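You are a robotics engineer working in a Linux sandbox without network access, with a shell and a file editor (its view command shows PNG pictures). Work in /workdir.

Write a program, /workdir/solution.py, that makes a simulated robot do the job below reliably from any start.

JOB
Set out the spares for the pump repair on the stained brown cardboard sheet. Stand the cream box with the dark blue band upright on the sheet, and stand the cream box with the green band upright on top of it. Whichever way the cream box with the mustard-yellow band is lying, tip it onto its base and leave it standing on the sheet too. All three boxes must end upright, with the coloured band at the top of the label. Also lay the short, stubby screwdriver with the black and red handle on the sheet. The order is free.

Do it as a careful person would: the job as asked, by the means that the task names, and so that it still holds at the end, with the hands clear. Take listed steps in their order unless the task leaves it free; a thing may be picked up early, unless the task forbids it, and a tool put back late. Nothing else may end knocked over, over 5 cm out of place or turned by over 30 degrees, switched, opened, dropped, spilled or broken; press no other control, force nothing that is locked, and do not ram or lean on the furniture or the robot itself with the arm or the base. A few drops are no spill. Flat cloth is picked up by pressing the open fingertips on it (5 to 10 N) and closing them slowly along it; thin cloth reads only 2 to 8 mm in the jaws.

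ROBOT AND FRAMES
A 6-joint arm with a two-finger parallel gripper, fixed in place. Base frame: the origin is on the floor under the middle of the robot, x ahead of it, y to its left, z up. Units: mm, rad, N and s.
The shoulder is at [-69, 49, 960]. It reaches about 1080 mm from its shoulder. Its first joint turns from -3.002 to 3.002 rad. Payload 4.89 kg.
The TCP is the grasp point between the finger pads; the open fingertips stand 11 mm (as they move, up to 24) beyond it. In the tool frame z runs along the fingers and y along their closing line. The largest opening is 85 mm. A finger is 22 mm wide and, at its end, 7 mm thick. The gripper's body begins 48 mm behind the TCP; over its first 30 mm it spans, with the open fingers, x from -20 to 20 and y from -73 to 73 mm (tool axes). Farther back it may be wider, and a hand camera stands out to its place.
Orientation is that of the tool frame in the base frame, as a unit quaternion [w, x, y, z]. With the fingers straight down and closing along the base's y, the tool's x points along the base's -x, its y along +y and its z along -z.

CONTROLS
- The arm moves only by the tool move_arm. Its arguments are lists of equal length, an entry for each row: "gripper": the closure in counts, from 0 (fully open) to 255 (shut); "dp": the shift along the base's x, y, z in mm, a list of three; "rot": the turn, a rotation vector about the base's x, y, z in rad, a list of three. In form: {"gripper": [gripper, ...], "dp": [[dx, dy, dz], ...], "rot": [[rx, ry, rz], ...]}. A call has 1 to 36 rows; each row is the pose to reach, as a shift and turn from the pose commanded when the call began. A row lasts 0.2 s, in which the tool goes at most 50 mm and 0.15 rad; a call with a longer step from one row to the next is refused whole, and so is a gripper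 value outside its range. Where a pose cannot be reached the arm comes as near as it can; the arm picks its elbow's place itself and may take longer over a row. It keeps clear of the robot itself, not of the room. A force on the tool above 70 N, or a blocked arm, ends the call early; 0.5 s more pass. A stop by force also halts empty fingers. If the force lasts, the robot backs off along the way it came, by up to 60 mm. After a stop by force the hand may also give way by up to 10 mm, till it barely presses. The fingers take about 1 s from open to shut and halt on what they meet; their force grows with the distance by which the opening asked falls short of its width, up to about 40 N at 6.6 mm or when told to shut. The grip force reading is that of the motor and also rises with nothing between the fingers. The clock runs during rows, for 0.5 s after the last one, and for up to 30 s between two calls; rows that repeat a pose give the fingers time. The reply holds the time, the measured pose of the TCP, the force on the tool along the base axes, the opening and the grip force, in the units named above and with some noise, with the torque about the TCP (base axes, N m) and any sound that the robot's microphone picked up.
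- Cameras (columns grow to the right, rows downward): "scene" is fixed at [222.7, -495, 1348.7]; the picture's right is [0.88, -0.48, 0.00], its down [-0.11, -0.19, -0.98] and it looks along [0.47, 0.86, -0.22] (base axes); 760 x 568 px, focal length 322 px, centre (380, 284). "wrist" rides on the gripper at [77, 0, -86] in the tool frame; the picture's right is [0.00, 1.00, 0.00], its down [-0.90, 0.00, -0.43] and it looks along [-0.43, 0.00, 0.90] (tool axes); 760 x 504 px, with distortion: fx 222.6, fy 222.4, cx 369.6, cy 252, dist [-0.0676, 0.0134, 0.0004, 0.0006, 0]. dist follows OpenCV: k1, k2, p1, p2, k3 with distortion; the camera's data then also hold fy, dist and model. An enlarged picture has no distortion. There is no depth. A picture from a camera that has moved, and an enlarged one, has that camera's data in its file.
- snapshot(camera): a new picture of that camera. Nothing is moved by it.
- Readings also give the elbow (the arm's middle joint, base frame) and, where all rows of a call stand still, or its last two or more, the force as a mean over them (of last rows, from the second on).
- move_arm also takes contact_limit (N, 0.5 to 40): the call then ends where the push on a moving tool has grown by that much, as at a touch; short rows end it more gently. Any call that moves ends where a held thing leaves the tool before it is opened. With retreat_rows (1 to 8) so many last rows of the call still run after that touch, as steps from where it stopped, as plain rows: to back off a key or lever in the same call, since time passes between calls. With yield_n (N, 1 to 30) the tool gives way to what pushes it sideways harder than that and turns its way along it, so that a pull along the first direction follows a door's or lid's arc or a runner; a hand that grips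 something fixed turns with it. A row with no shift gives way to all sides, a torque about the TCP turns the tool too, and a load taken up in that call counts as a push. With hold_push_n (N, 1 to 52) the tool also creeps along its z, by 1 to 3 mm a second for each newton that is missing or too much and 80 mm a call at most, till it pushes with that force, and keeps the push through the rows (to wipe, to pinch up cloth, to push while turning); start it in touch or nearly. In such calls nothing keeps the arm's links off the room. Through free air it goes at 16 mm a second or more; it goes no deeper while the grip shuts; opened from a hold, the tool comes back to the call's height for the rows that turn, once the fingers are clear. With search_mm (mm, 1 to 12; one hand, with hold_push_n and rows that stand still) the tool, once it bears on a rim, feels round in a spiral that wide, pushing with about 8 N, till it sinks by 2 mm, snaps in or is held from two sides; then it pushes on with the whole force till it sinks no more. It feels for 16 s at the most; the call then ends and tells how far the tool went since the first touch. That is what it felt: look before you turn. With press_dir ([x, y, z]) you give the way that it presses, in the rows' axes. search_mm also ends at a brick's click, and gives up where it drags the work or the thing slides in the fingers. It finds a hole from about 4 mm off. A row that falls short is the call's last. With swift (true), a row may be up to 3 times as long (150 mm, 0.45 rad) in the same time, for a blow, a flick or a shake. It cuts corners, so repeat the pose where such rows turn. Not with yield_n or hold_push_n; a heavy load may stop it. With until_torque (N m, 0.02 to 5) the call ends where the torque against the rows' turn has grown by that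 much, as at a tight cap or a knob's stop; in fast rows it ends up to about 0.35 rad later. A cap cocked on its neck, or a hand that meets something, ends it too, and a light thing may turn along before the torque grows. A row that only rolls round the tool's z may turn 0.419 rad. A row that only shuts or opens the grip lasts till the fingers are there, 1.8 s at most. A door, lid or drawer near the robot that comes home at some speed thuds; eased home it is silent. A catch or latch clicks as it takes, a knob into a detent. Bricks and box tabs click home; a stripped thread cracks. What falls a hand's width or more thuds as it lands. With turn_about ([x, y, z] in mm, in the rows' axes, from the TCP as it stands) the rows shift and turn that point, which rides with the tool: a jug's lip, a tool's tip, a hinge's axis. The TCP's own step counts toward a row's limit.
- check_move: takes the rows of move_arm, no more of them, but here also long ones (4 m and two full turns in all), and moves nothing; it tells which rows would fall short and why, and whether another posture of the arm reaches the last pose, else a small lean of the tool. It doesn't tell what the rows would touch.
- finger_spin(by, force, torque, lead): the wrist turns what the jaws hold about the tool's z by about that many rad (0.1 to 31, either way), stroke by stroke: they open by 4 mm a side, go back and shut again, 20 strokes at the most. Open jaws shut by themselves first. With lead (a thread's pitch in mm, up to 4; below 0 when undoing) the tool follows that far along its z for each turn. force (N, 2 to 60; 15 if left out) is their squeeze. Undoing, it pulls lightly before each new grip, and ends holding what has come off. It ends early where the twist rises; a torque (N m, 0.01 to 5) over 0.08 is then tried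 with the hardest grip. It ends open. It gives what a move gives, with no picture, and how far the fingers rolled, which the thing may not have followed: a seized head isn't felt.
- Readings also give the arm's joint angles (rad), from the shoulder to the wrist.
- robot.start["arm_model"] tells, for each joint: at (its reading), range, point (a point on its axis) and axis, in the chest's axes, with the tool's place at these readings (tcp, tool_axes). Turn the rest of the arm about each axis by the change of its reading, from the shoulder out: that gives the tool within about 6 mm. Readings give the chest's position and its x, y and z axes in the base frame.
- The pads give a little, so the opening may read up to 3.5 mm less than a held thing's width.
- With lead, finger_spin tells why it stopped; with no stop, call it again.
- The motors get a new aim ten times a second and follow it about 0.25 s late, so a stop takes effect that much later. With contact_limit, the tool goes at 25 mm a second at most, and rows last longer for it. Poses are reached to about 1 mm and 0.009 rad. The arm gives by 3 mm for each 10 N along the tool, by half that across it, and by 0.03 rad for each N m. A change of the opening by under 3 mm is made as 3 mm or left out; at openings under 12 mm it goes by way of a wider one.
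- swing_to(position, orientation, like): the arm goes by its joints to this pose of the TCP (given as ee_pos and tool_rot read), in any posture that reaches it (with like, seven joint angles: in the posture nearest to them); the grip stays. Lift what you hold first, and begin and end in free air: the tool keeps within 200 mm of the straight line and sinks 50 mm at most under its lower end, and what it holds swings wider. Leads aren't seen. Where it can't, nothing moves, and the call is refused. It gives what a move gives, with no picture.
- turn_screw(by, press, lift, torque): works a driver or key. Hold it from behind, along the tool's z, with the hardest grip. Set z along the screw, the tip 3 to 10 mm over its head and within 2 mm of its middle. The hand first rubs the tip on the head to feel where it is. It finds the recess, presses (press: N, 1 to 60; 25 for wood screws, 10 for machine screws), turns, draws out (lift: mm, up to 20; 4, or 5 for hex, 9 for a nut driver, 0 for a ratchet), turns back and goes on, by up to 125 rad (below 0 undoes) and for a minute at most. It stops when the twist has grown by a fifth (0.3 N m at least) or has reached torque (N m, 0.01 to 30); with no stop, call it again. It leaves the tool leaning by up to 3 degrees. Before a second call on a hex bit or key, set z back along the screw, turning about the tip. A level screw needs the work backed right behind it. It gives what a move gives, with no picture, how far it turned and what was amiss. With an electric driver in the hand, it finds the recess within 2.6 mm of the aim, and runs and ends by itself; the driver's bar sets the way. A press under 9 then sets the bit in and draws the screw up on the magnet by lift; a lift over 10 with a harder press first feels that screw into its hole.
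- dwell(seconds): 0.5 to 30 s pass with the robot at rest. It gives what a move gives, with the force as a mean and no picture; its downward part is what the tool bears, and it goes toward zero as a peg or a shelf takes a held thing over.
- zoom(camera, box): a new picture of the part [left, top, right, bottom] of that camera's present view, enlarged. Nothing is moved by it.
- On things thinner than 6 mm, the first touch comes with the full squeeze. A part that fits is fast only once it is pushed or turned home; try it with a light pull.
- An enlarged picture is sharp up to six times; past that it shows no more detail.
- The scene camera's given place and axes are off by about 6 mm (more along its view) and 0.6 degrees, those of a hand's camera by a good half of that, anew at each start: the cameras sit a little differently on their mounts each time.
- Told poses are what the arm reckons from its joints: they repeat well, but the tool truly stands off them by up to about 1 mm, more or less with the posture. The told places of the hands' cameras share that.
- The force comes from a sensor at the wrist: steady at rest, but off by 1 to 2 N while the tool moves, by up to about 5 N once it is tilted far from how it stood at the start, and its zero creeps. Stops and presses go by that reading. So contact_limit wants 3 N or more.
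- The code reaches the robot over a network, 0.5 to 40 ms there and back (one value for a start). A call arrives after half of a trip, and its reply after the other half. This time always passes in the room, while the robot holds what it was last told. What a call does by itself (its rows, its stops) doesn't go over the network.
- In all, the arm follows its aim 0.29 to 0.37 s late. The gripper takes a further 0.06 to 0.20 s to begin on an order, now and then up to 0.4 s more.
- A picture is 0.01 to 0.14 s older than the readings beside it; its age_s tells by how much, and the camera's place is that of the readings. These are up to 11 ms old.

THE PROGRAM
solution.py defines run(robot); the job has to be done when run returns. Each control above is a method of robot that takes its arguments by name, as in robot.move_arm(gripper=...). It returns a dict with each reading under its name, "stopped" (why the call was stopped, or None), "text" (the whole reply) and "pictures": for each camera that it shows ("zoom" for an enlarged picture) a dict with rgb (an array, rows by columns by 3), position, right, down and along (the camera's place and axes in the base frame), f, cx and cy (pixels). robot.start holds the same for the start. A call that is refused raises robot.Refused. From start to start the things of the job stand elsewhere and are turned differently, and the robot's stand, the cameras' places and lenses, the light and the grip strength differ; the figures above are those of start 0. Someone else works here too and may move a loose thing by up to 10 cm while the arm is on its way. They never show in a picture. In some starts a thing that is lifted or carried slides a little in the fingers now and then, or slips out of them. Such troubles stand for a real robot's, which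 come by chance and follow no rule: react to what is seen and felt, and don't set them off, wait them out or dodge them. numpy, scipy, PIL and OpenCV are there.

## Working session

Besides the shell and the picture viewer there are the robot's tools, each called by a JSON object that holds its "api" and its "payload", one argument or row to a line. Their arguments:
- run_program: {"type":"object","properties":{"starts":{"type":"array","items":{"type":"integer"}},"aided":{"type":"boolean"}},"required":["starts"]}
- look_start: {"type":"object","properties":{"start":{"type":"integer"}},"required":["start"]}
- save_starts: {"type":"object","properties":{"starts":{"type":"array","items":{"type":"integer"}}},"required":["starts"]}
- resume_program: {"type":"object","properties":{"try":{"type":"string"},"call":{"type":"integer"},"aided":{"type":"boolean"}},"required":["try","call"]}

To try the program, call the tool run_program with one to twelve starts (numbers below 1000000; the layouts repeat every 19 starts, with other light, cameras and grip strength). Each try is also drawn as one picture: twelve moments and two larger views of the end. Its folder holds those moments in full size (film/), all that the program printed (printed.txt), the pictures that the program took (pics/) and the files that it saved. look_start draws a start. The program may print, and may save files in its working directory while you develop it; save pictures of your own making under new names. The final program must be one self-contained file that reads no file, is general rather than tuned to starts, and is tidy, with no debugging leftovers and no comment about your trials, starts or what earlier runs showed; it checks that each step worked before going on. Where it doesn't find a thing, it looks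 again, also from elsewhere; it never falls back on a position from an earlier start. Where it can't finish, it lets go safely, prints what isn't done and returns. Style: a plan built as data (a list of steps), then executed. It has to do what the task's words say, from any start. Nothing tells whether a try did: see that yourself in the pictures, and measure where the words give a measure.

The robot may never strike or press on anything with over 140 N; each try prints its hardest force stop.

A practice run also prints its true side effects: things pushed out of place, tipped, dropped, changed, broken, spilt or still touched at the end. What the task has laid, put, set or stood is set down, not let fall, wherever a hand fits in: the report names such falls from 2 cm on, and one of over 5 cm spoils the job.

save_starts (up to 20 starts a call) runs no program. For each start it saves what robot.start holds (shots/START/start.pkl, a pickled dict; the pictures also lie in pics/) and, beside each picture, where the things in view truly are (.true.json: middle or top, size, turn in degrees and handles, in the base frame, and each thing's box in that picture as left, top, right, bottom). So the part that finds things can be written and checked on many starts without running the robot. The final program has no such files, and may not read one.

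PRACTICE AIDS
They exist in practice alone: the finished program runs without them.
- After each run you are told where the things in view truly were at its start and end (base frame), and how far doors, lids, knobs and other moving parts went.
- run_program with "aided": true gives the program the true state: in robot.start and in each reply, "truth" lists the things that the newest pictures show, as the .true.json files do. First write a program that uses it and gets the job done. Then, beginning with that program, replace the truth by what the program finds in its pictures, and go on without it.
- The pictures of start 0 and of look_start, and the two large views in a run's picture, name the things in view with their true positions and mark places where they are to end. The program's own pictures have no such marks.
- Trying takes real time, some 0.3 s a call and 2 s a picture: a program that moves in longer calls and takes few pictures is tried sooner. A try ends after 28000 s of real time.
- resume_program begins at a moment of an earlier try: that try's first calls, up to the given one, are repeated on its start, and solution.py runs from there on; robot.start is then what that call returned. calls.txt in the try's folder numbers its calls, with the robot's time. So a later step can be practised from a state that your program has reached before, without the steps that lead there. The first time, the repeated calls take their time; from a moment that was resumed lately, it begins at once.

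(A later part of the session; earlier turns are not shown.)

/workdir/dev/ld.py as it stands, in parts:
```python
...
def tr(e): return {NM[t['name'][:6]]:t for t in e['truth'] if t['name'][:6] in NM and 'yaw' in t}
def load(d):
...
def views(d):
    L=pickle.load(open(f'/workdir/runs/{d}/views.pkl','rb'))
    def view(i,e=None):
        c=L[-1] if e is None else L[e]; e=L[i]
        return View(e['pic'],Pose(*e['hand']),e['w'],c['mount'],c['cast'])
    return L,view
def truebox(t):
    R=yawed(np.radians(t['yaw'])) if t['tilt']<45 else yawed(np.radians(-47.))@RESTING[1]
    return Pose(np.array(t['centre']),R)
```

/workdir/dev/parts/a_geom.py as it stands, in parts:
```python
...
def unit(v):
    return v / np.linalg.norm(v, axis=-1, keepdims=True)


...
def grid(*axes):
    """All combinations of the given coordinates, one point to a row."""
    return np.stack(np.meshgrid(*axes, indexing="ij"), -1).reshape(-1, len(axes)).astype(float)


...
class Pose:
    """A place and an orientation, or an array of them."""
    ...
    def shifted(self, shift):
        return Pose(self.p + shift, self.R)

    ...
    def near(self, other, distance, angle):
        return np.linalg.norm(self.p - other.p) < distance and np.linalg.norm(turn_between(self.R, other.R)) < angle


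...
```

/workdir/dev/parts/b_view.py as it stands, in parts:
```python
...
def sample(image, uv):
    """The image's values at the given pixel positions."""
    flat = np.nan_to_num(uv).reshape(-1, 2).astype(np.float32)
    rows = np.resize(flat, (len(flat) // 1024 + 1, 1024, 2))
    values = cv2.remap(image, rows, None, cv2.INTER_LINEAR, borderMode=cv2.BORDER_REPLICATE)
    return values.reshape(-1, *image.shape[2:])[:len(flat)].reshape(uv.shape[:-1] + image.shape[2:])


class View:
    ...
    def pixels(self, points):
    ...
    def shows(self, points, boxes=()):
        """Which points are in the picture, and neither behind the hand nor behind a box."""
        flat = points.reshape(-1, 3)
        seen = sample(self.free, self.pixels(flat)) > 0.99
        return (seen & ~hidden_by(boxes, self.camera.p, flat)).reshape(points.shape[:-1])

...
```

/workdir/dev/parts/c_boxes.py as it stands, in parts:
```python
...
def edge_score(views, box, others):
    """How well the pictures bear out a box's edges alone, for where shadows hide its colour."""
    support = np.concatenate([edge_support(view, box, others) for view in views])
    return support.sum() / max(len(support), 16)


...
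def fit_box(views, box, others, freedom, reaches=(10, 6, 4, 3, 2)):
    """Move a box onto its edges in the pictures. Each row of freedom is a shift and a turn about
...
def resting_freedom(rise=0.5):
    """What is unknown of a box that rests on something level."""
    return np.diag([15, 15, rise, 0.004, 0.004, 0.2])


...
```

```bash
cd /workdir; cat dev/parts/f_plan.py
```

```text
# ----------------------------------------------------------------------------------- planning

HOVER = 38.0        # height at which things are carried, and held over their place
BACK_OFF = 75.0     # how far behind a grip the open hand starts and ends
IMPOSSIBLE = 1000   # the cost of what must not be chosen
FOOTPRINT = {name: outside_of(name) for name in (*BOXES, DRIVER)}


class Scene:
    """What is known of the bench and the things on it."""

    def __init__(self, bench):
        self.bench = bench
        self.sheet = self.top = self.clutter = None
        self.things = {}

    def boxes(self, but=None):
        return [pose for name, pose in self.things.items() if name not in (DRIVER, but)]

    def surface(self, points):
        on_sheet = self.sheet.depth(points) > 0 if self.sheet else np.zeros(points.shape[:-1])
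        return self.bench + SHEET_THICKNESS * on_sheet

    def ground(self, points):
        """The surface with the clutter on it, which is taken to be about as high as it is wide."""
        if not self.clutter:
            return self.surface(points) + 120
        return self.surface(points) + np.clip(2.5 * self.clutter.depth(points), 0, 120)

    def clearance(self, centres, radii, but=None):
        """How far sets of spheres stay from the things, and how far above the ground."""
        gaps = [distance_from(name, pose, centres) for name, pose in self.things.items() if name != but]
        gap = np.min(gaps, 0) if gaps else np.full(centres.shape[:-1], 500.0)
        return (gap - radii).min(-1), (centres[..., 2] - radii - self.ground(centres)).min(-1)

    def margin_on_sheet(self, name, pose):
        return self.sheet.depth(pose.out(FOOTPRINT[name])).min(-1)

    def box_on(self, name):
        """The box that stands on the named one, if any."""
        return next((other for other in BOXES if name in BOXES and other != name and other in self.things
                     and stands_on(self.things[other], self.things[name])), None)

    def frame_of(self, support):
        return self.sheet.pose if support == SHEET else self.things.get(support, Pose(np.zeros(3), np.eye(3)))

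    def rest(self, name, pose):
        """Note a thing's pose, set level on what bears it."""
        if name == DRIVER:
            R, z = yawed(bearing(pose.R[:, 0])), self.surface(pose.p) + DRIVER_RADIUS
        else:
            axis = pose.R[:, np.argmax(np.abs(pose.R[2]))]
            R = turn(np.cross(axis * np.sign(axis[2]), UP)) @ pose.R
            under = [box.p[2] + half_height(box) for box in self.boxes(but=name) if stands_on(pose, box)]
            z = max(under or self.surface(pose.out(0.6 * block_points(BOX_HALF, 3)))) + np.abs(R[2]) @ BOX_HALF
        self.things[name] = Pose(np.array([*pose.p[:2], z]), R)

    def follow_sheet(self, views, boxes):
        """If the sheet has moved, move it in mind with what is on it. Tells whether it is seen."""
        motion = track_sheet(views, self.sheet, boxes)
        if motion and np.abs(motion.out(self.sheet.points(0, 3)) - self.sheet.points(0, 3)).max() > 10:
            self.things = {name: motion @ pose if self.sheet.depth(pose.p) > 0 else pose
                           for name, pose in self.things.items()}
            self.sheet.pose = motion @ self.sheet.pose
        return motion is not None

    def has_done(self, name, support):
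        pose = self.things.get(name)
        if pose is None or (name in BOXES and pose.R[2, 2] < 0.99):
            return False
        if support == SHEET:
            return not raised(pose, self.bench) and self.margin_on_sheet(name, pose) > 0
        return (self.has_done(support, dict(PLAN)[support]) and self.box_on(support) == name
                and np.linalg.norm((pose.p - self.things[support].p)[:2]) < 12)


@dataclass
class Load:
    """A thing in the hand, with its pose in the tool frame."""
    name: str
    held: Pose


def room_for(arm, scene, hand, opening, but=None, load=None):
    """For hand poses: joint angles, and the room to the limits of reach, to things and to the ground."""
    joints, reach, centres, radii = arm.posture(hand)
    spheres = hand_spheres(opening)
    if load:
        points = load.held.out(FOOTPRINT[load.name])
        spheres = np.vstack([spheres, np.c_[points, np.zeros(len(points))]])
    centres = np.concatenate([centres, hand.out(spheres[:, :3])], -2)
    return joints, reach, *scene.clearance(centres, np.r_[radii, spheres[:, 3]], load.name if load else but)


def lean_and_yaw(R):
    """A hand's orientation as a lean away from straight down, after a turn about the vertical."""
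    axis = np.cross(R[:, 2], UP)
    lean = unit(axis + 1e-12) * np.arctan2(np.linalg.norm(axis), -R[2, 2])
    return lean, bearing((turn(-lean) @ R @ HAND_DOWN.T)[:, 0])


class Route:
    """A path in three legs to a pose of the hand, clear of everything and low if a thing is held."""

    def __init__(self, arm, scene, goal, load=None):
        self.arm, self.scene, self.load = arm, scene, load
        self.ends = np.array([arm.hand.p, goal.p])
        (lean_a, yaw_a), (lean_b, yaw_b) = lean_and_yaw(arm.hand.R), lean_and_yaw(goal.R)
        change = arm.posture(goal)[0] - arm.posture(arm.hand)[0]
        within_range = change[0] - change[5]
        self.leans, self.yaws = (lean_a, lean_b - lean_a), (yaw_a, within_range + wrap(yaw_b - yaw_a - within_range))
        self.length = np.linalg.norm(goal.p - arm.hand.p) + 100 * (abs(self.yaws[1]) + np.linalg.norm(self.leans[1]))
        for effort in (120, 500):
            self.bends = self._search(effort)
            _, reach, gap, height = room_for(arm, scene, self._poses(self.bends, np.linspace(0, 3, 120)), arm.opening,
                                             load=load)
            if all(room.min() >= min(least, room[0] - 2, room[-1] - 2) for room, least in
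                   ((reach, 0), (gap, 8), (height, 5))):
                return
        raise Trouble("there is no clear way for the arm")

    def _poses(self, bends, along):
        """Poses at the given places (0 to 3) along routes. A route's two bends each hold a shift
        from the straight line, and how far the lean and the turn are ahead of an even pace."""
        share = along[:, None] / 3
        offset = shortfall(np.abs(along[:, None] - [1, 2]), 1) @ bends
        lean, yaw = np.moveaxis(np.clip(share + offset[..., 3:] / 300, 0, 1), -1, 0)
        return Pose(self.ends[0] + share * (self.ends[1] - self.ends[0]) + offset[..., :3],
                    turn(self.leans[0] + lean[..., None] * self.leans[1])
                    @ yawed(self.yaws[0] + yaw * self.yaws[1]) @ HAND_DOWN)

    @staticmethod
    def _steps(poses, turn_weight):
        turned = np.linalg.norm(np.diff(poses.R, axis=-3), axis=(-2, -1)) / np.sqrt(2)
        return np.linalg.norm(np.diff(poses.p, axis=-2), axis=-1), turn_weight * turned

    def _cost(self, bends):
        poses = self._poses(bends, np.linspace(0, 3, 28))
        _, reach, gap, height = room_for(self.arm, self.scene, poses, self.arm.opening, load=self.load)
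        keep_gap, keep_height = (HOVER, HOVER) if self.load else (70, 130)
        rate = (1 + (shortfall(gap, keep_gap) * 6 / keep_gap) ** 2 + (shortfall(height, keep_height) * 4 / keep_height) ** 2
                + sum(shortfall(room, least) ** 2 for room, least in ((reach, 8), (gap, 12), (height, 12))))
        if self.load:
            rate += shortfall(HOVER + 5, height) / 50
        return ((rate[:, 1:] + rate[:, :-1]) * np.hypot(*self._steps(poses, 100))).sum(1)

    def _search(self, count):
        """The cheapest bends, by drawing ever closer round the best so far."""
        random = np.random.default_rng(count)
        best = np.zeros((1, 2, 5))
        mean, spread = best[0] + [0, 0, 0.15 * self.length, 0, 0], np.full((2, 5), min(0.3 * self.length + 10, 130))
        for _ in range(14):
            drawn = np.vstack([best, mean + spread * random.standard_normal((count, 2, 5))])
            best = drawn[np.argsort(self._cost(drawn))[:count // 8]]
            mean, spread = best.mean(0), 0.75 * best.std(0) + 0.3 * spread
        return best[0]

    def rows(self, step, short_by=0.0):
        """Poses to send, with an eased start and stop; they may end short of the goal."""
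        along = np.linspace(0, 3, 241)
        poses = self._poses(self.bends, along)
        gone = np.r_[0, np.cumsum(np.maximum(*self._steps(poses, step / 0.11)))]
        total = gone[np.argmax(np.linalg.norm(poses.p - poses.p[-1], axis=1) <= short_by) if short_by else -1]
        count = int(total / step) + 4
        pace = np.minimum(np.minimum(np.arange(count) + 1, count - np.arange(count)), 3)
        return self._poses(self.bends, np.interp(total * np.cumsum(pace) / pace.sum(), gone, along))


def viewpoint(arm, scene, aim, azimuth, elevation, distance):
    """A hand pose within reach whose camera looks at a point as nearly as asked."""
    options = grid(np.linspace(-1.2, 1.2, 13), np.arange(0.7, 1.6, 0.08), [0.7, 0.85, 1, 1.15], [0, np.pi])
    swing, dip, scale, roll = options.T
    R = yawed(azimuth + swing) @ turn(np.outer(dip - np.pi / 2, Y)) @ HAND_DOWN @ yawed(roll)
    hands = Pose(aim - (distance * scale)[:, None] * R[..., 2] - R @ CAMERA_PLACE, R)
    _, reach, gap, height = room_for(arm, scene, hands, FULLY_OPEN)
    cost = (swing * np.cos(dip)) ** 2 + 0.1 * swing ** 2 + (dip - elevation) ** 2 + (scale - 1) ** 2 + 0.05 * roll
    return hands[np.argmin(cost + (shortfall(reach, 20) + shortfall(gap, 80) + shortfall(height, 100)) / 20)]


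def box_grips():
    """Hand poses in a box's axes: across its thickness, from every side, no deeper than the pads."""
    angle, roll = grid(np.arange(24) * np.pi / 12, [0, np.pi]).T
    R = turn(np.outer(angle, Y)) @ HAND_DOWN @ yawed(roll)
    return Pose(np.zeros((len(R), 3)), R).backed((np.abs(R[..., 2]) @ BOX_HALF - 20)[:, None])


def driver_grips():
    """Hand poses in the screwdriver's axes: across the handle, with the tips just off the ground."""
    pitch, roll, flip = grid(np.linspace(-0.9, 0.9, 13), np.linspace(-0.36, 0.36, 9), [0, np.pi]).T
    R = turn(np.outer(roll, X)) @ turn(np.outer(pitch, Y)) @ HAND_DOWN @ yawed(flip)
    tips = np.max([np.abs(R[:, 2]) @ [11, opening / 2 + 6, finger_reach(opening)]
                   for opening in (GRIPS[DRIVER].open, 2 * DRIVER_RADIUS)], 0)
    return Pose(np.zeros((len(R), 3)), R).backed(((tips + 2 - DRIVER_RADIUS) / -R[:, 2, 2])[:, None])


@dataclass
class Grip:
    """The openings for a thing: on the way in, to touch it lightly, and the least to ask; and the
    squeeze in N that holds it unharmed."""
    open: float
    touching: float
    least: float
    squeeze: float


GRIPS = {DRIVER: Grip(52, 31, 24, 18), **dict.fromkeys(BOXES, Grip(FULLY_OPEN, 67.3, 62, 9))}


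def choose_grip(arm, scene, name, goals, goal_costs, failed):
    """The best grip for taking a thing to one of the goals, and that goal; None if there is none."""
    def costs(hands):
        total = 25 * np.arccos(np.clip(-hands.R[..., 2, 2], -1, 1)) ** 2
        for poses in (hands.backed(BACK_OFF), hands.shifted(UP * HOVER), hands):
            joints, reach, gap, height = room_for(arm, scene, poses, GRIPS[name].open, but=name)
            total = total + shortfall(reach, 12) / 3 + (shortfall(gap, 22) / 4) ** 2 + shortfall(height, 2) / 2
            total = total + IMPOSSIBLE * ((reach < 0) | (gap < 2)) + 10 * shortfall(2.5, np.abs(joints[..., 5]))
        return total + IMPOSSIBLE * (hands.R[..., 2, 2] > -0.45), joints[..., 5]

    grips = driver_grips() if name == DRIVER else box_grips()
    taking, roll = costs(scene.things[name] @ grips)
    taking += 0.5 * np.abs(roll - arm.posture(arm.hand)[0][5]) + 60 * grips.R[:, 2, 1] ** 2
    for grip in failed:
        taking += 12 * (np.linalg.norm(turn_between(grip.R, grips.R), axis=1) < 0.25)
    best = [k for k in np.argsort(taking)[:16] if taking[k] < IMPOSSIBLE]
    if not best:
        return None
    leaving, end_roll = costs(goals[:, None] @ grips[best])
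    total = taking[best] + leaving + np.abs(end_roll - roll[best]) + goal_costs[:, None]
    goal, grip = np.unravel_index(np.argmin(total), total.shape)
    return (grips[best[grip]], goals[goal]) if total[goal, grip] < IMPOSSIBLE else None


def crowding(name, other, gap):
    """The cost of too small a gap between two things; boxes need room for the fingers."""
    return (shortfall(gap, 20 if DRIVER in (name, other) else 38) / 4) ** 2 + IMPOSSIBLE * (gap < 8)


def free_places(scene, name, points, resting, costs):
    """The best places for a thing over the given points, two headings at each, with their costs."""
    yaws = np.arange(36) * np.pi / 18
    places = Pose(np.repeat(points, len(yaws), 0), np.tile(yawed(yaws) @ resting, (len(points), 1, 1)))
    places.p[:, 2] = scene.surface(places.p) + (DRIVER_RADIUS if name == DRIVER else half_height(places))
    outlines = places.out(FOOTPRINT[name])
    cost = costs(places) + shortfall((outlines[..., 2] - scene.ground(outlines)).min(1), 0) / 2
    for other, pose in scene.things.items():
        cost += crowding(other, name, distance_from(other, pose, outlines).min(1)) * (other != name)
    best = (np.argsort(cost.reshape(len(points), -1))[:, :2] + len(yaws) * np.arange(len(points))[:, None]).ravel()
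    best = best[np.argsort(cost[best])[:220]]
    return places[best], cost[best]


def places_on_sheet(scene, name, root):
    """Places well within the sheet that leave room for what is still to come. Labels face the
    robot, and the far end is filled first, so that nothing is carried over what is set out."""
    points = scene.sheet.points(30, stride=4)
    middle = points.mean(0)
    onward = unit((middle - np.mean([pose.p for pose in scene.things.values()], 0)) * [1, 1, 0])

    def places_for(thing):
        def costs(places):
            margin = scene.margin_on_sheet(thing, places)
            askew = 0 if thing == DRIVER else wrap(bearing(places.R[..., 1]) - bearing(middle - root))
            ahead = (places.p - middle) @ onward if thing == name else 0
            return (shortfall(margin, 22) / 3) ** 2 + IMPOSSIBLE * (margin < 4) + 6 * askew ** 2 - ahead / 40

        return free_places(scene, thing, points, np.eye(3), costs)

    things = [name] + [other for other, on in PLAN if on == SHEET and other != name and not scene.has_done(other, on)]
    places, costs = zip(*[places_for(thing) for thing in things[:3]])
    index = np.ix_(*[range(len(cost)) for cost in costs])
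    later = sum((cost[k] for cost, k in zip(costs[1:], index[1:])), np.zeros(index[0].shape))
    for i, j in itertools.combinations(range(len(places)), 2):
        outlines = places[j].out(FOOTPRINT[things[j]])
        gaps = np.array([distance_from(things[i], places[i][k], outlines).min(1) for k in range(len(costs[i]))])
        later = later + crowding(things[i], things[j], gaps)[index[i], index[j]]
    return places[0], costs[0] + np.minimum(later.reshape(len(later), -1).min(1), 200)


def places_nearby(scene, name, resting):
    """Places to put a box aside, wholly on the bench or wholly on the sheet."""
    here = scene.things[name].p
    points = here + grid(*[np.arange(-200, 201, 20)] * 2, [0])

    def costs(places):
        depth = scene.sheet.depth(places.out(FOOTPRINT[name]))
        return (np.linalg.norm((places.p - here)[:, :2], axis=1) / 30 + 30 * (np.abs(np.sign(depth).mean(1)) < 1)
                + IMPOSSIBLE * (scene.top.depth(places.p) < 70))

    return free_places(scene, name, points, resting, costs)


def places_on_box(scene, support):
    """Square on the other box, with the label to either side."""
    box = scene.things[support]
    return Pose(np.tile(box.p + UP * 2 * BOX_HALF[2], (2, 1)), yawed(np.array([0, np.pi])) @ box.R), np.array([0, 30.0])
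```

```bash
cd /workdir; cat dev/parts/g_job.py dev/parts/z_dev.py
```

```text
# ------------------------------------------------------------------------------------ the job

# Sets of views of the work, each as (side, azimuth, elevation). The later ones are for finding
# what the earlier ones miss.
SURVEYS = [
    [(1, 0.0, 0.85), (0, 0.0, 1.3), (-1, 0.0, 0.95)],
    [(1, -0.8, 0.9), (1, 0.8, 1.0), (-1, -0.8, 1.0), (-1, 0.8, 0.9)],
    [(2, 0.0, 1.0), (1, 0.0, 1.5), (-1, 0.0, 1.5), (-2, 0.0, 1.0)],
]
PANS = (0.0, -0.3, -0.6, -0.9, 0.3, 0.6, 0.9, 1.3, -1.3)
ATTEMPTS = 8        # for each thing


class Job:
    def __init__(self, robot):
        self.robot = robot
        self.arm = Arm(robot)
        self.scene = Scene(bench=self.arm.root[2] - 200)
        self.mount, self.cast = np.zeros(6), np.zeros(3)
        self.whole_area = (self.arm.root[:2] - 1100, self.arm.root[:2] + 1100)
        self.load = None
        self.not_set_down = set()
        self.failed_grips = {name: [] for name, _ in PLAN}

    # ---- looking

    def look(self):
        picture = self.robot.snapshot(camera="wrist")["pictures"]["wrist"]
        return View(picture, self.arm.hand, self.arm.opening, self.mount, self.cast)

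    def go(self, goal, short_by=0.0):
        if self.arm.hand.near(goal, 25, 0.2):
            self.arm.straight(goal)
        else:
            self.arm.send(Route(self.arm, self.scene, goal, self.load).rows(26 if self.load else 45, short_by))

    def look_from(self, viewpoints):
        """Pictures from the given hand poses, the nearest first, or from as far as the arm gets."""
        views = []
        while viewpoints:
            nearest = min(viewpoints, key=lambda pose: np.linalg.norm(pose.p - self.arm.hand.p))
            viewpoints = without(viewpoints, nearest)
            try:
                self.go(nearest)
            except Trouble as trouble:
                print(f"Looking from here instead: {trouble}.")
            views.append(self.look())
        return views

    def look_over(self, survey):
        """A set of views of the sheet and the things."""
        low, high = self.work_area(0)
        middle = np.r_[(low + high) / 2, self.scene.bench + 40]
        azimuth = bearing(middle - self.arm.root)
        across = heading(azimuth + np.pi / 2) * max(0.25 * np.linalg.norm(high - low), 150)
        return self.look_from([viewpoint(self.arm, self.scene, middle + side * across, azimuth + swing, elevation, 440)
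                               for side, swing, elevation in survey])

    def measure(self, views):
        """Calibrate on the views and find the sheet in them. Tells whether both worked."""
        scene, calibration = self.scene, calibrate(views)
        if calibration is None:
            return False
        (scene.bench, self.mount), self.cast = calibration, self.cast + colour_cast(views)
        for view in views:
            view.correct(self.mount, self.cast)
        scene.sheet = find_sheet(views, self.whole_area, scene.bench, scene.boxes()) or scene.sheet
        return scene.sheet is not None

    def first_look(self):
        """Pan over the bench from high up until the sheet is seen, then look closer."""
        arm, scene = self.arm, self.scene
        first = View(self.robot.start["pictures"]["wrist"], arm.hand, arm.opening)
        pixels = np.r_[[first.centre], np.argwhere(first.paint)[::20, ::-1]]
        paint = onto_plane(first.camera, first.local_rays(pixels), scene.bench)
        paint = paint[np.linalg.norm(paint - arm.root, axis=1) < 1000]
        azimuth, views = bearing((np.median(paint, 0) if len(paint) > 50 else arm.hand.p) - arm.root), [first]
        for pan in PANS:
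            aim = (arm.root + 600 * heading(azimuth + pan)) * [1, 1, 0] + UP * scene.bench
            views += self.look_from([viewpoint(arm, scene, aim, azimuth + pan, 1.4, 540)])
            if len(views) > 2 and self.measure(views):
                break
        else:
            raise Trouble(f"the {SHEET} was not found")
        scene.things = dict(enumerate(find_boxes(views, self.work_area(600), scene.bench, [])))
        views += self.look_over(SURVEYS[0])
        self.measure(views)
        return views[-5:]

    def work_area(self, margin):
        scene = self.scene
        points = np.vstack([scene.sheet.points(0, 3)] + [pose.p for pose in scene.things.values()])
        return points.min(0)[:2] - margin, points.max(0)[:2] + margin

    def survey(self, first_views=None):
        """Find all the things anew, with more views for as long as one is missing."""
        scene, views = self.scene, []
        known = {name: pose for name, pose in scene.things.items() if name in BOXES and name not in self.not_set_down}
        area = self.work_area(200 if len(scene.things) == len(PLAN) else 600)
        for survey in [None] * bool(first_views) + SURVEYS:
            views = views[-4:] + (self.look_over(survey) if survey else first_views)
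            self.find_things(views, area, known)
            if scene.follow_sheet(views, scene.boxes()) and all(name in scene.things for name, _ in PLAN):
                break
            area = self.work_area(600)
        scene.top, scene.clutter = find_clutter(views, area, scene.bench, scene.sheet, scene.things)

    def find_things(self, views, area, known):
        scene = self.scene
        found = find_boxes(views, area, scene.bench, list(known.values()))
        scene.things = {f"box {k}": box for k, box in enumerate(found)}
        named, unread = name_boxes(views, found, known)
        for face in (0, 1):
            if unread:
                views = views + self.look_from([self.label_viewpoint(box, face) for box in unread])
                named, unread = name_boxes(views, found, known)
        scene.things = {f"box {k}": box for k, box in enumerate(unread)}
        for name in sorted(named, key=lambda name: named[name].p[2]):
            scene.rest(name, named[name])
        driver = find_driver(views, area, scene.bench + DRIVER_RADIUS + SHEET_THICKNESS / 2, found)
        if driver:
            scene.rest(DRIVER, driver)

    def label_viewpoint(self, box, face):
        """A close view of the nearer (0) or farther (1) of the two faces that may bear the label."""
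        inward = box.R[:, 1] * np.sign(box.R[:, 1] @ (box.p - self.arm.root)) * (-1) ** face
        elevation = 1.4 if abs(inward[2]) > 0.5 else 0.8
        return viewpoint(self.arm, self.scene, box.p, bearing(inward + 0.01 * unit(box.p)), elevation, 300)

    def locate(self, name, view):
        """Bring a thing's pose up to date from a close view."""
        was, others = self.scene.things[name], self.scene.boxes(but=name)
        if name == DRIVER:
            now = find_driver([view], (was.p[:2] - 130, was.p[:2] + 130), was.p[2], others, was)
        else:
            others += [view.hand @ self.load.held] if self.load else []
            now = fit_box([view], was, others, resting_freedom())
            if edge_score([view], now, others) < (0.62 if now.near(was, 5, 0.06) else 0.75):
                now = None
        if now is None:
            raise Trouble(f"the {name} is no longer where it was")
        self.scene.rest(name, now)

    def still_there(self, name, view):
        was, others = self.scene.things[name], self.scene.boxes(but=name)
        if name == DRIVER:
            places = np.r_[was.p[:2], bearing(was.R[:, 0])] + grid([-3, 0, 3], [-3, 0, 3], [0])
            return driver_scores([view], places, was.p[2], others).max() > 0.7 * GOOD_DRIVER
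        now = fit_box([view], was, others, resting_freedom())
        return now.near(was, 8, 0.12) and edge_score([view], now, others) > GOOD_FIT

    # ---- handling

    def holding(self):
        return self.load is not None and self.arm.squeeze > 2.5 and self.arm.opening > self.arm.asked + 0.5

    def check_load(self):
        """Make sure that the thing is still held, and see how it sits now. Gives the view."""
        if not self.holding():
            raise Trouble(f"the {self.load.name} is not in the hand")
        view = self.look()
        if self.load.name in BOXES:
            self.load.held = refit_held_box(view, self.load.held, self.scene.boxes())
        return view

    def take(self, name, places):
        """Pick a thing up with a grip that suits one of the places. Gives that place."""
        arm, scene = self.arm, self.scene
        chosen_for = None
        for _ in range(5):
            if not (chosen_for and scene.things[name].near(chosen_for, 15, 0.15)):
                chosen_for, choice = scene.things[name], choose_grip(arm, scene, name, *places, self.failed_grips[name])
                if choice is None:
                    raise Trouble(f"no grip on the {name} is within reach")
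                grip, goal = choice
            arm.asked = GRIPS[name].open
            self.go((scene.things[name] @ grip).backed(BACK_OFF))
            self.locate(name, self.look())
            if arm.hand.near((scene.things[name] @ grip).backed(BACK_OFF), 7, 0.12):
                break
        else:
            raise Trouble(f"the {name} does not keep still")
        target = scene.things[name] @ grip
        arm.straight(target.backed(BACK_OFF - 20))
        if arm.straight(target, step=5, contact_limit=5) and not arm.hand.near(target, 4, 0.1):
            self.failed_grips[name].append(grip)
            raise Trouble(f"the fingers met something beside the {name}")
        if not self.still_there(name, self.look()):
            self.failed_grips[name].append(grip)
            raise Trouble(f"the {name} is not between the fingers")
        arm.close(GRIPS[name])
        self.load = Load(name, grip.inverse())
        if not self.holding():
            self.failed_grips[name].append(grip)
            raise Trouble(f"the fingers did not close on the {name}")
        self.not_set_down.add(name)
        del scene.things[name]
        arm.straight(arm.hand.shifted(UP * HOVER), step=10)
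        return goal

    def carry(self, support, place):
        """Bring the load over a place on its support, watching both on the way."""
        arm, scene = self.arm, self.scene
        for _ in range(8):
            view = self.check_load()
            goal = scene.frame_of(support) @ place
            if np.linalg.norm(goal.p - arm.hand.p) < 250 and support == SHEET:
                scene.follow_sheet([view], scene.boxes() + [arm.hand @ self.load.held] * (self.load.name in BOXES))
            elif np.linalg.norm(goal.p - arm.hand.p) < 250 and support in BOXES:
                if view.shows(scene.things[support].out(EDGE_POINTS), [arm.hand @ self.load.held]).mean() > 0.4:
                    self.locate(support, view)
            over = (scene.frame_of(support) @ place).shifted(UP * HOVER) @ self.load.held.inverse()
            if arm.hand.near(over, 6, 0.06):
                return over
            self.go(over, short_by=130 if np.linalg.norm(over.p - arm.hand.p) > 220 else 0)
        raise Trouble(f"the {self.load.name} does not keep still in the hand")

    def set_down(self, support, place):
        arm, name = self.arm, self.load.name
        for _ in range(3):
            over = self.carry(support, place)
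            arm.straight(over.shifted(-UP * 6))
            touched = arm.straight(over.shifted(-UP * (HOVER + 12)), step=3, contact_limit=4)
            goal = self.scene.frame_of(support) @ place
            if name == DRIVER and arm.hand.p[2] > over.p[2] - HOVER + 6:
                touched = arm.straight(over.shifted(-UP * HOVER), step=3, contact_limit=9) or touched
            self.check_load()
            now = arm.hand @ self.load.held
            if touched and (now.near(goal, 12, 0.12) or name == DRIVER):
                self.not_set_down.discard(name)
                return self.let_go()
            arm.straight(arm.hand.shifted(UP * HOVER), step=10)
        raise Trouble(f"the {name} does not come to rest in its place")

    def let_go(self):
        """Open the hand and draw it back."""
        arm, load, self.load = self.arm, self.load, None
        if load:
            self.scene.rest(load.name, arm.hand @ load.held)
        if arm.asked < FULLY_OPEN:
            arm.set_opening(min(arm.opening + 18, FULLY_OPEN))
        arm.straight(arm.hand.backed(BACK_OFF))
        arm.asked = FULLY_OPEN

    def move(self, name, support, places):
        """Take a thing to one of the places; if it can't be set down there, back where it was."""
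        origin = self.scene.things[name]
        goal = self.take(name, places)
        try:
            self.set_down(support, self.scene.frame_of(support).inverse() @ goal)
        except Trouble:
            if self.holding():
                self.set_down(None, origin)
            raise

    def advance(self, name, support):
        """Do a step of the plan, or first what it needs."""
        scene = self.scene
        in_the_way = scene.box_on(name) or scene.box_on(support) not in (None, name) and scene.box_on(support)
        if in_the_way:
            self.move(in_the_way, None, places_nearby(scene, in_the_way, scene.things[in_the_way].R))
        elif name in BOXES and scene.things[name].R[2, 2] < -0.5:
            self.move(name, None, places_nearby(scene, name, RESTING[1]))
        elif support == SHEET:
            self.move(name, support, places_on_sheet(scene, name, self.arm.root))
        else:
            self.move(name, support, places_on_box(scene, support))

    def free_hand(self):
        """After trouble: lower whatever is still held until it rests, and draw back."""
        try:
            if self.holding():
                self.arm.straight(self.arm.hand.shifted(-UP * (self.arm.hand.p[2] - self.scene.bench)), step=4,
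                                  contact_limit=4)
            self.let_go()
        except Trouble as trouble:
            print(f"While drawing back: {trouble}.")

    def steps_left(self):
        return [(name, support) for name, support in PLAN
                if name in self.not_set_down or not self.scene.has_done(name, support)]

    def work(self):
        attempts = dict.fromkeys(self.failed_grips, 0)
        self.survey(self.first_look())
        while True:
            left = self.steps_left()
            possible = [(name, support) for name, support in left if name in self.scene.things
                        and support not in dict(left) and attempts[name] < ATTEMPTS]
            if not possible:
                return
            name, support = possible[0]
            attempts[name] += 1
            try:
                self.advance(name, support)
            except Trouble as trouble:
                print(f"Looking again: {trouble}.")
                self.free_hand()
            self.survey()


def run(robot):
    job = Job(robot)
    try:
        job.work()
    except Trouble as trouble:
        print(f"Stopped: {trouble}.")
    left = job.steps_left()
    for name, support in left:
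        print(f"Not done: the {name} is not set out on the {support}.")
    if not left:
        print("All the spares are set out.")


# ---- dev only
import pickle as _pk, time as _tm, traceback as _tb
_LOG=open('dev.txt','w'); _VIEWS=[]; _T0=_tm.process_time()
def _f(x):
    if isinstance(x,Pose):
        if x.p.ndim>1: return f'<{len(x.p)} poses>'
        return f'({np.round(x.p,1).tolist()} x{np.round(x.R[:,0],2).tolist()} z{np.round(x.R[:,2],2).tolist()})'
    if isinstance(x,(list,tuple)): return '['+', '.join(_f(v) for v in x)+']'
    if isinstance(x,dict): return '{'+', '.join(f'{k}: {_f(v)}' for k,v in x.items())+'}'
    if isinstance(x,np.ndarray): return str(np.round(x,3).tolist()) if x.size<8 else '<arr>'
    if isinstance(x,View): return f'V{getattr(x,"n","?")}'
    if isinstance(x,float): return '%.2f'%x
    return str(x) if isinstance(x,(str,int,type(None))) else type(x).__name__
def _note(*a): print('%6.1f'%(_tm.process_time()-_T0),*a,file=_LOG,flush=True)
class _Robot:
    def __init__(s,r): s.r=r; s.start=r.start; s.Refused=r.Refused; s.n=0
    def move_arm(s,**k):
        s.n+=1
        try: o=s.r.move_arm(**k)
        except s.Refused as e: _note('REFUSED',e); raise
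        x=[l for l in o['text'].split('\n') if not l.startswith(('clock','ee_pos','tool_rot','force','moment','grip_w','grasp_f','joint','elbow','chest','mean force'))]
        _note(f'   #{s.n} t={o["clock"]} rows={len(k["dp"])} cl={k.get("contact_limit")} p={o["ee_pos"]} F={o["force"]} w={o["grip_width"]}/{o["grasp_force"]} q7={o["joint angles"][6]}',[l[:70] for l in x] or '')
        return o
    def snapshot(s,**k):
        s.n+=1; o=s.r.snapshot(**k); s.truth=o.get('truth'); s.pic=o['pictures']['wrist']; return o
def _wrap(owner,name,args=True):
    f=getattr(owner,name) if owner else globals()[name]
    def g(*a,**k):
        if owner: _note('>',name,_f(list(a[1:])) if args else '')
        r=f(*a,**k)
        if not owner: _note(' =',name,_f(r))
        return r
    setattr(owner,name,g) if owner else globals().__setitem__(name,g)
for _n in ('advance','take','carry','set_down','let_go','free_hand','survey'): _wrap(Job,_n)
for _n in ('calibrate','name_boxes','find_driver','choose_grip','track_sheet'): _wrap(None,_n)
_look=Job.look
def _look2(s):
    v=_look(s); v.n=len(_VIEWS)
    _VIEWS.append(dict(pic=s.robot.pic,hand=(s.arm.hand.p,s.arm.hand.R),w=s.arm.opening,mount=s.mount,cast=s.cast,bench=s.scene.bench,call=s.robot.n,truth=s.robot.truth,
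        things={k:(p.p,p.R) for k,p in s.scene.things.items()},load=s.load and (s.load.name,s.load.held.p,s.load.held.R)))
    _note(f'   #{s.robot.n} look V{v.n}',[(t['name'][:6],t['centre'],t['yaw'],t['tilt']) for t in s.robot.truth or [] if 'yaw' in t and t['name'][:6] in ('gasket','oily c','fuel f','pump d','stubby')] or '')
    return v
Job.look=_look2
_fb=find_boxes
def find_boxes(views,area,bench,expected):
    r=_fb(views,area,bench,expected); _note(' = find_boxes',_f(views),[(np.round(b.p).tolist(),round(float(box_score(views,b,without(r,b))),2)) for b in r]); return r
_rh=refit_held_box
def refit_held_box(view,held,others):
    r=_rh(view,held,others); _note(' = held',np.round(r.p,1).tolist(),'was',np.round(held.p,1).tolist(),'turned',np.round(turn_between(held.R,r.R),3).tolist(),'score %.2f'%edge_score([view],view.hand@r,others),'box at',np.round((view.hand@r).p,1).tolist()); return r
_lc=Job.locate
def _locate(s,name,view):
    was=s.scene.things[name]; o=s.scene.boxes(but=name)+([view.hand@s.load.held] if s.load else [])
    if name!=DRIVER:
        b=fit_box([view],was,o,resting_freedom()); _note(' = locate',name,np.round(b.p-was.p,1).tolist(),'%.3f'%turn_between(was.R,b.R)[2],'score %.2f'%edge_score([view],b,o))
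    return _lc(s,name,view)
Job.locate=_locate
_ri=Route.__init__
def _route(s,arm,scene,goal,load=None):
    try: _ri(s,arm,scene,goal,load)
    finally:
        _,reach,gap,height=room_for(arm,scene,s._poses(s.bends,np.linspace(0,3,31)),arm.opening,load=load)
        _note(' = route to',_f(goal),'reach %.0f gap %.0f height %.0f..%.0f'%(reach.min(),gap.min(),height.min(),height.max()),np.round(s.bends).astype(int).tolist())
Route.__init__=_route
_run=run
def run(robot):
    try: _run(_Robot(robot))
    except Exception: _note(_tb.format_exc()); print(_tb.format_exc()[-900:])
    finally: _pk.dump(_VIEWS,open('views.pkl','wb')); _LOG.close()
```

```bash
cd /workdir; cat dev/t_find.py; echo ------; cat dev/t_b7.py; echo ------; cat dev/ld.py; echo -----; cat dev/lg.py; echo ----; cat dev/sv.py; echo; cat dev/edit.py; ls runs
```

```text
exec(open('/workdir/dev/ld.py').read())
import re
for d in sys.argv[1:]:
    L,view=views(d)
    for l in open(f'/workdir/runs/{d}/dev.txt'):
        m=re.search(r'= find_boxes \[(.*?)\]',l)
        if not m or 'V?' in l: continue
        idx=[int(x) for x in re.findall(r'V(\d+)',m.group(1))]; V=[view(i) for i in idx]
        T={}
        for e in L[:idx[-1]+1]: T.update(tr(e))
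        c=np.array(T[SHEET]['centre'][:2]); area=(c-[900,750],c+[750,1050]); z=L[-1]['bench']
        B=find_boxes(V,area,z,[]); out=[]
        for n in BOXES:
            b=min(B,key=lambda b:np.linalg.norm(b.p-T[n]['centre'])); e=np.linalg.norm(b.p-T[n]['centre']); r=read_band(V,b,without(B,b))
            out.append('%s%.0f%s'%(n[0],e,'' if r and r[0]==n else '?' if not r else 'WRONG'))
        D=find_driver(V,area,z+19,B)
        if D:
            e=np.linalg.norm(D.out(DRIVER_MIDDLE)[:2]-T[DRIVER]['centre'][:2]); s=driver_scores(V,np.array([[*D.p[:2],bearing(D.R[:,0])]]),z+19,B)[0]
        print(d,idx[-1],len(B),*out,'drv %.0f s%.2f'%(e,s) if D else 'nodrv',flush=True)
------
exec(open('/workdir/dev/ld.py').read())
def tints(V,box,others):
    out=[]
    for k,half_turn in enumerate(HALF_TURNS):
        pose=Pose(box.p, box.R @ half_turn)
        for j,view in enumerate(V):
            band, label = (sample(view.chroma, view.pixels(points[view.shows(points, others)])) for points in (pose.out(BAND_POINTS), pose.out(LABEL_POINTS)))
            rims = pose.out(grid([0], [-BOX_HALF[1]], [38, 55])); width = np.linalg.norm(np.subtract(*view.pixels(rims)))
            if unit(rims[0] - view.camera.p) @ pose.R[:, 1] > 0.2 and width > 2 and min(len(band), len(label)) >= 8:
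                out.append((k,j,round(float(width),1),np.round(np.median(band, 0) - np.median(label, 0),2).astype(float).round(2).tolist()))
    return out
ims=[]
for d,idx in (('009_start3',range(5)),('010_start8',(10,11,12)),('009_start1',range(5)),('010_start5',(10,11,12)),('010_start6',(24,25,26))):
    L,view=views(d); T=tr(L[0]); B={n:truebox(T[n]) for n in BOXES}; V=[view(i) for i in idx]; z=L[-1]['bench']; F={}
    print(d)
    for n,b in B.items():
        o=[x for m,x in B.items() if m!=n]
        f=F[n]=fit_box(V,b.shifted(UP*(z-760)),o,resting_freedom(2.5),(5,4,3,2))
        print('  ',n[:4],np.round(f.p-b.p,1),'%.2f %.2f'%(box_score(V,f,o),edge_score(V,f,o)),tints(V,f,o))
    s,b=find_support(V,F[BLUE],z,[F[BLUE],F[YELLOW]],[]); print('   support',s,b.p-B[GREEN].p)
    c=B[BLUE].p[:2]
    print('   top',[(round(float(s),2),np.round(p[:2]-c).tolist()) for s,p,a in top_candidates(V,(c-300,c+300),z+222.5,np.array([45,35.]))])
    if len(ims)<9: ims+=[cv2.resize(v.rgb,None,fx=.66,fy=.66) for v in V[-3:]]
cv2.imwrite('/tmp/m.png',np.vstack([np.hstack(ims[i:i+3]) for i in (0,3,6)])[...,::-1])
------
import pickle,glob,time,sys
exec(''.join(open(f).read() for f in sorted(glob.glob('/workdir/dev/parts/[a-y]_*.py'))))
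NM={'gasket':BLUE,'fuel f':GREEN,'pump d':YELLOW,'stubby':DRIVER,'oily c':SHEET}
def mk(e):
    q=e['q']; return View(e['pic'],Pose(np.array(e['p']),Rotation.from_quat([*q[1:],q[0]]).as_matrix()),e['w'])
def tr(e): return {NM[t['name'][:6]]:t for t in e['truth'] if t['name'][:6] in NM and 'yaw' in t}
def load(d):
    L=pickle.load(open(f'/workdir/runs/{d}/log.pkl','rb'))
    import os
    c=f'/workdir/runs/{d}/cal.pkl'
    if not os.path.exists(c):
        V=[mk(e) for e in L if e['cam']=='wrist' and e['tag'].startswith(('survey','hover','after','final'))]
        pickle.dump((*calibrate(V),),open(c,'wb'))
    z,m=pickle.load(open(c,'rb')); cast=colour_cast([mk(e) for e in L[:3]])
    def view(i): v=mk(L[i]); v.correct(m,cast); return v
    return L,z,view
def draw(v,boxes,im=None,col=(255,0,0)):
    im=v.rgb.copy() if im is None else im
    for b in boxes:
        for u in v.pixels(b.out(EDGE_POINTS)): cv2.circle(im,(int(round(u[0])),int(round(u[1]))),0,col,-1)
    return im
def views(d):
    L=pickle.load(open(f'/workdir/runs/{d}/views.pkl','rb'))
    def view(i,e=None):
        c=L[-1] if e is None else L[e]; e=L[i]
        return View(e['pic'],Pose(*e['hand']),e['w'],c['mount'],c['cast'])
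    return L,view
def truebox(t):
    R=yawed(np.radians(t['yaw'])) if t['tilt']<45 else yawed(np.radians(-47.))@RESTING[1]
    return Pose(np.array(t['centre']),R)
-----
import sys,re
d=sys.argv[1]; a,b=(int(x) for x in sys.argv[2:4]); keep=sys.argv[4] if len(sys.argv)>4 else ''
last=''; n=0
for l in open(f'/workdir/runs/{d}/dev.txt'):
    m=re.search(r'#(\d+) ',l)
    if m: n=int(m.group(1))
    l=l[7:].rstrip()
    if ' look V' in l and '[' in l:
        h,t=l.split(' [',1); T=eval('['+t); ch=[x for x in T if repr(x) not in last]; last+=repr(ch); l=h+' '+(str(ch) if ch else '')
    l=l.replace('-band box','').replace('.0,',',').replace('.0]',']').replace(' cl=None','').replace(', ',',')
    l=re.sub(r' \[\[-?\d+,.*\]\]$','',l) if 'route' in l else l
    if a<=n<=b and re.search(keep,l): print(l[:230])
----
exec(open('/workdir/dev/ld.py').read())
ims=[]
for a in sys.argv[3:]:
    d,ii=a.split(':'); L,view=views(d)
    for i in ii.split(','):
        im=L[int(i)]['pic']['rgb'].copy(); cv2.putText(im,d+':'+i,(5,20),0,.6,(255,255,0),2); ims.append(cv2.resize(im,None,fx=float(sys.argv[2]),fy=float(sys.argv[2]),interpolation=cv2.INTER_AREA))
c=int(sys.argv[1])
while len(ims)%c: ims.append(ims[0]*0)
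cv2.imwrite('/tmp/m.png',np.vstack([np.hstack(ims[i:i+c]) for i in range(0,len(ims),c)])[...,::-1])


def sub(f,a,b,n=1):
    p='/workdir/dev/parts/'+f; s=open(p).read(); assert s.count(a)>=1,(f,a); open(p,'w').write(s.replace(a,b) if n==0 else s.replace(a,b,n))
def between(f,start,end,new):
    p='/workdir/dev/parts/'+f; s=open(p).read(); i=s.index(start); j=s.index(end,i) if end else len(s); open(p,'w').write(s[:i]+new+s[j:])
002_start0
003_start0
004_start0
005_start1
005_start10
005_start11
005_start12
005_start2
005_start3
005_start4
005_start5
005_start6
005_start7
005_start8
005_start9
006_start0
006_start1
007_start1
008_start1
009_start1
009_start2
009_start3
010_start2
010_start4
010_start5
010_start6
010_start7
010_start8
011_start6
012_start7
013_start6
014_start6
015_start6
016_start7
```

```bash
cd /workdir; time python dev/t_b7.py; python - <<'E'
exec(open('/workdir/dev/ld.py').read())
for d in ('009_start3','010_start8','009_start1'):
    L,view=views(d); print({k:(v['centre'],v['yaw'],v['tilt']) for k,v in tr(L[0]).items()})
E
```

```text
009_start3
   blue [-0.4  1.  -1.1] 0.86 0.89 [(0, 0, 6.0, [-0.29, -0.29]), (0, 1, 10.1, [-0.26, -0.27]), (0, 2, 20.2, [-0.37, -0.27]), (0, 3, 17.1, [-0.28, -0.5]), (0, 4, 18.5, [-0.26, -0.49]), (2, 0, 4.1, [-0.05, -0.01]), (2, 1, 6.7, [-0.04, -0.01]), (2, 2, 10.7, [-0.05, -0.02]), (2, 3, 11.2, [-0.07, -0.06]), (2, 4, 12.0, [-0.07, -0.05])]
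   gree [-0.1  0.8 -1.2] 0.71 0.89 [(0, 0, 4.0, [-0.27, 0.01]), (0, 1, 6.5, [-0.4, -0.01]), (0, 2, 10.3, [-0.54, -0.04]), (0, 3, 10.9, [-0.56, 0.05]), (0, 4, 11.7, [-0.7, -0.02]), (2, 0, 2.9, [-0.06, -0.05]), (2, 1, 4.7, [-0.01, -0.03]), (2, 2, 6.9, [0.01, -0.02]), (2, 3, 8.2, [0.0, -0.04]), (2, 4, 8.1, [0.03, -0.04])]
   yell [ 0.1 -0.2  0.1] 0.94 0.94 [(0, 0, 7.7, [-0.02, 0.14]), (0, 1, 8.0, [0.07, 0.18]), (0, 2, 9.7, [0.09, 0.19]), (0, 3, 8.7, [0.18, 0.48]), (0, 4, 12.6, [0.18, 0.47]), (2, 0, 7.4, [0.02, -0.06]), (2, 1, 8.0, [-0.07, -0.07]), (2, 2, 9.9, [-0.06, -0.06]), (2, 3, 8.7, [-0.04, -0.07]), (2, 4, 15.0, [-0.05, -0.07])]
   support 0.8907924116007035 [-0.16204276  1.02198572 -1.15488434]
   top [(0.28, [8.0, -8.0])]
010_start8
   blue [-0.2  0.6  0.1] 0.00 1.00 []
   gree [-0.9  0.9  0.2] 0.00 0.06 []
   yell [-1.   0.8  0.6] 0.93 0.93 [(0, 1, 17.9, [0.14, 0.36]), (0, 2, 16.9, [0.17, 0.35]), (2, 1, 37.3, [-0.03, -0.05])]
   support 0.5374783963138168 [26.3229182  -8.64171939  0.09925764]
   top []
009_start1
   blue [-0.5 -0.9  1.5] 0.98 0.98 [(0, 4, 11.8, [-0.5, -0.19])]
   gree [-0.1 -0.2  2.5] 0.49 0.87 [(0, 3, 17.2, [-0.63, -0.04]), (2, 3, 9.6, [-0.0, -0.03])]
   yell [-0.4 -1.1  2.3] 0.96 0.96 [(0, 3, 9.4, [0.06, 0.13]), (2, 3, 10.0, [-0.07, -0.07])]
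   support 0.8916742836679329 [-0.66749823  0.5662603   1.48248656]
   top [(0.86, [0.0, -4.0]), (0.29, [20.0, -24.0]), (0.26, [36.0, -48.0]), (0.26, [-16.0, 16.0]), (0.24, [52.0, -72.0])]
010_start5
   blue [ 0.4 -0.2  0.1] 0.88 0.88 [(0, 2, 17.2, [-0.31, -0.51]), (2, 2, 11.2, [-0.04, -0.03])]
   gree [ 1.3  1.3 -0.1] 0.88 0.93 [(0, 2, 11.1, [-0.77, 0.05]), (2, 2, 7.9, [-0.01, -0.06])]
   yell [1.2 0.2 0.2] 0.93 0.93 [(0, 1, 13.8, [0.16, 0.34]), (0, 2, 12.3, [0.14, 0.4]), (2, 1, 21.6, [-0.07, -0.07]), (2, 2, 14.9, [-0.03, -0.06])]
   support 0.7939201329586181 [13.28297026  2.40167498  0.04391199]
   top [(0.86, [0.0, -4.0]), (0.58, [-12.0, -180.0]), (0.49, [-32.0, -108.0]), (0.4, [8.0, -204.0]), (0.38, [-24.0, -84.0])]
010_start6
   blue [ 0.1 -1.  -2.8] 0.94 0.94 [(0, 1, 16.7, [-0.29, -0.14]), (0, 2, 31.2, [-0.48, -0.34]), (2, 0, 14.3, [-0.09, -0.04]), (2, 2, 11.5, [-0.04, -0.03])]
   gree [-0.1 -2.  -2.2] 0.74 0.92 [(0, 0, 13.7, [-0.49, -0.04]), (0, 2, 11.6, [-0.68, -0.03]), (2, 0, 8.4, [0.07, -0.02]), (2, 2, 6.2, [-0.07, -0.06])]
   yell [ 0.2 -0.9 -1.8] 0.96 0.96 [(0, 0, 9.1, [0.06, 0.13]), (0, 2, 13.4, [0.05, 0.17]), (2, 0, 9.4, [-0.09, -0.08]), (2, 2, 16.6, [-0.03, -0.05])]
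   support 0.7504664829968017 [ 10.97646092 -12.70215944  -2.80694861]
   top [(0.85, [0.0, -4.0]), (0.41, [40.0, 224.0]), (0.31, [20.0, 240.0]), (0.27, [-16.0, 16.0]), (0.27, [8.0, -28.0])]
{'blue-band box': ([414.0, 646.0, 925.0], -45.0, 0), 'cardboard sheet': ([681.0, 247.0, 764.0], -45.0, 1), 'green-band box': ([403.0, 658.0, 815.0], -45.0, 0), 'yellow-band box': ([485.0, 576.0, 805.0], -47.0, 90), 'stubby screwdriver': ([664.0, 678.0, 776.0], 40.0, 0)}
{'blue-band box': ([449.0, 611.0, 925.0], -45.0, 0), 'cardboard sheet': ([716.0, 212.0, 764.0], -45.0, 1), 'green-band box': ([438.0, 622.0, 815.0], -45.0, 0), 'yellow-band box': ([521.0, 540.0, 805.0], -47.0, 90), 'stubby screwdriver': ([875.0, 471.0, 776.0], 144.0, 0)}
{'blue-band box': ([273.0, 576.0, 925.0], -45.0, 0), 'cardboard sheet': ([539.0, 176.0, 764.0], -45.0, 1), 'green-band box': ([261.0, 587.0, 815.0], -45.0, 0), 'yellow-band box': ([344.0, 505.0, 805.0], -47.0, 90), 'stubby screwdriver': ([734.0, 442.0, 776.0], 26.0, 0)}
real	0m3.603s
user	0m3.117s
sys	0m0.575s
```

```bash
cd /workdir; cat > dev/t_b8.py <<'E'
exec(open('/workdir/dev/ld.py').read())
import os
rows=[]
for d in sorted(os.listdir('runs')):
    if not os.path.exists(f'runs/{d}/views.pkl') or d[:3] not in ('009','010','008','007','006'): continue
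    L,view=views(d); z=L[-1]['bench']; T={}
    for i,e in enumerate(L):
        if not e['truth']: continue
        T.update(tr(e))
        if e['load'] and e['load'][0]!=DRIVER: continue
        v=view(i)
        B={n:truebox(T[n]).shifted(UP*(z-760)) for n in BOXES if n in T}
        for n,b in B.items():
            o=[x for m,x in B.items() if m!=n]
            f=fit_box([v],b,o,resting_freedom(1),(5,4,3,2))
            if edge_score([v],f,o)<0.75 or not f.near(b,6,0.1): continue
            for k,h in enumerate(HALF_TURNS):
                pose=Pose(f.p,f.R@h)
                band,label=(sample(v.tone,v.pixels(p[v.shows(p,o)])) for p in (pose.out(BAND_POINTS),pose.out(LABEL_POINTS)))
                rims=pose.out(grid([0],[-BOX_HALF[1]],[38,55])); width=np.linalg.norm(np.subtract(*v.pixels(rims)))
                facing=unit(rims[0]-v.camera.p)@pose.R[:,1]
                if facing>0.15 and width>3 and min(len(band),len(label))>=8:
                    rows.append((d,i,n[0],k,facing,width,*(np.median(band,0)-np.median(label,0)),*np.median(label,0)))
pickle.dump(rows,open('/tmp/rows.pkl','wb'))
E
time python dev/t_b8.py; cat > /tmp/p.py <<'E'
import pickle,numpy as np,cv2
rows=pickle.load(open('/tmp/rows.pkl','rb')); print(len(rows))
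im=np.full((700,1400,3),255,np.uint8)
col={'b':(255,0,0),'g':(0,160,0),'y':(0,170,220)}
for x in (0,700):
    cv2.line(im,(x+500,0),(x+500,700),(200,200,200));cv2.line(im,(x,350),(x+700,350),(200,200,200))
for d,i,n,k,f,w,r,g,b,*_ in rows:
    c=col[n] if k in (0,3) else (120,120,120)
    cv2.circle(im,(int(500+(r-g)*500),int(350-(g-b)*500)),int(2+f*7),c,1)
    cv2.circle(im,(int(1200+(g)*300),int(350-(g-b)*500)),int(2+f*7),c,1)
cv2.imwrite('/tmp/m.png',im)
import collections
print(collections.Counter((r[2],r[3]) for r in rows))
E
python /tmp/p.py
```

```text
1428
Counter({('g', 0): 269, ('g', 2): 255, ('y', 0): 245, ('y', 2): 233, ('b', 0): 203, ('b', 2): 197, ('b', 3): 7, ('b', 1): 7, ('y', 3): 5, ('y', 1): 4, ('g', 1): 2, ('g', 3): 1})
real	0m25.791s
user	0m25.380s
sys	0m0.485s
```

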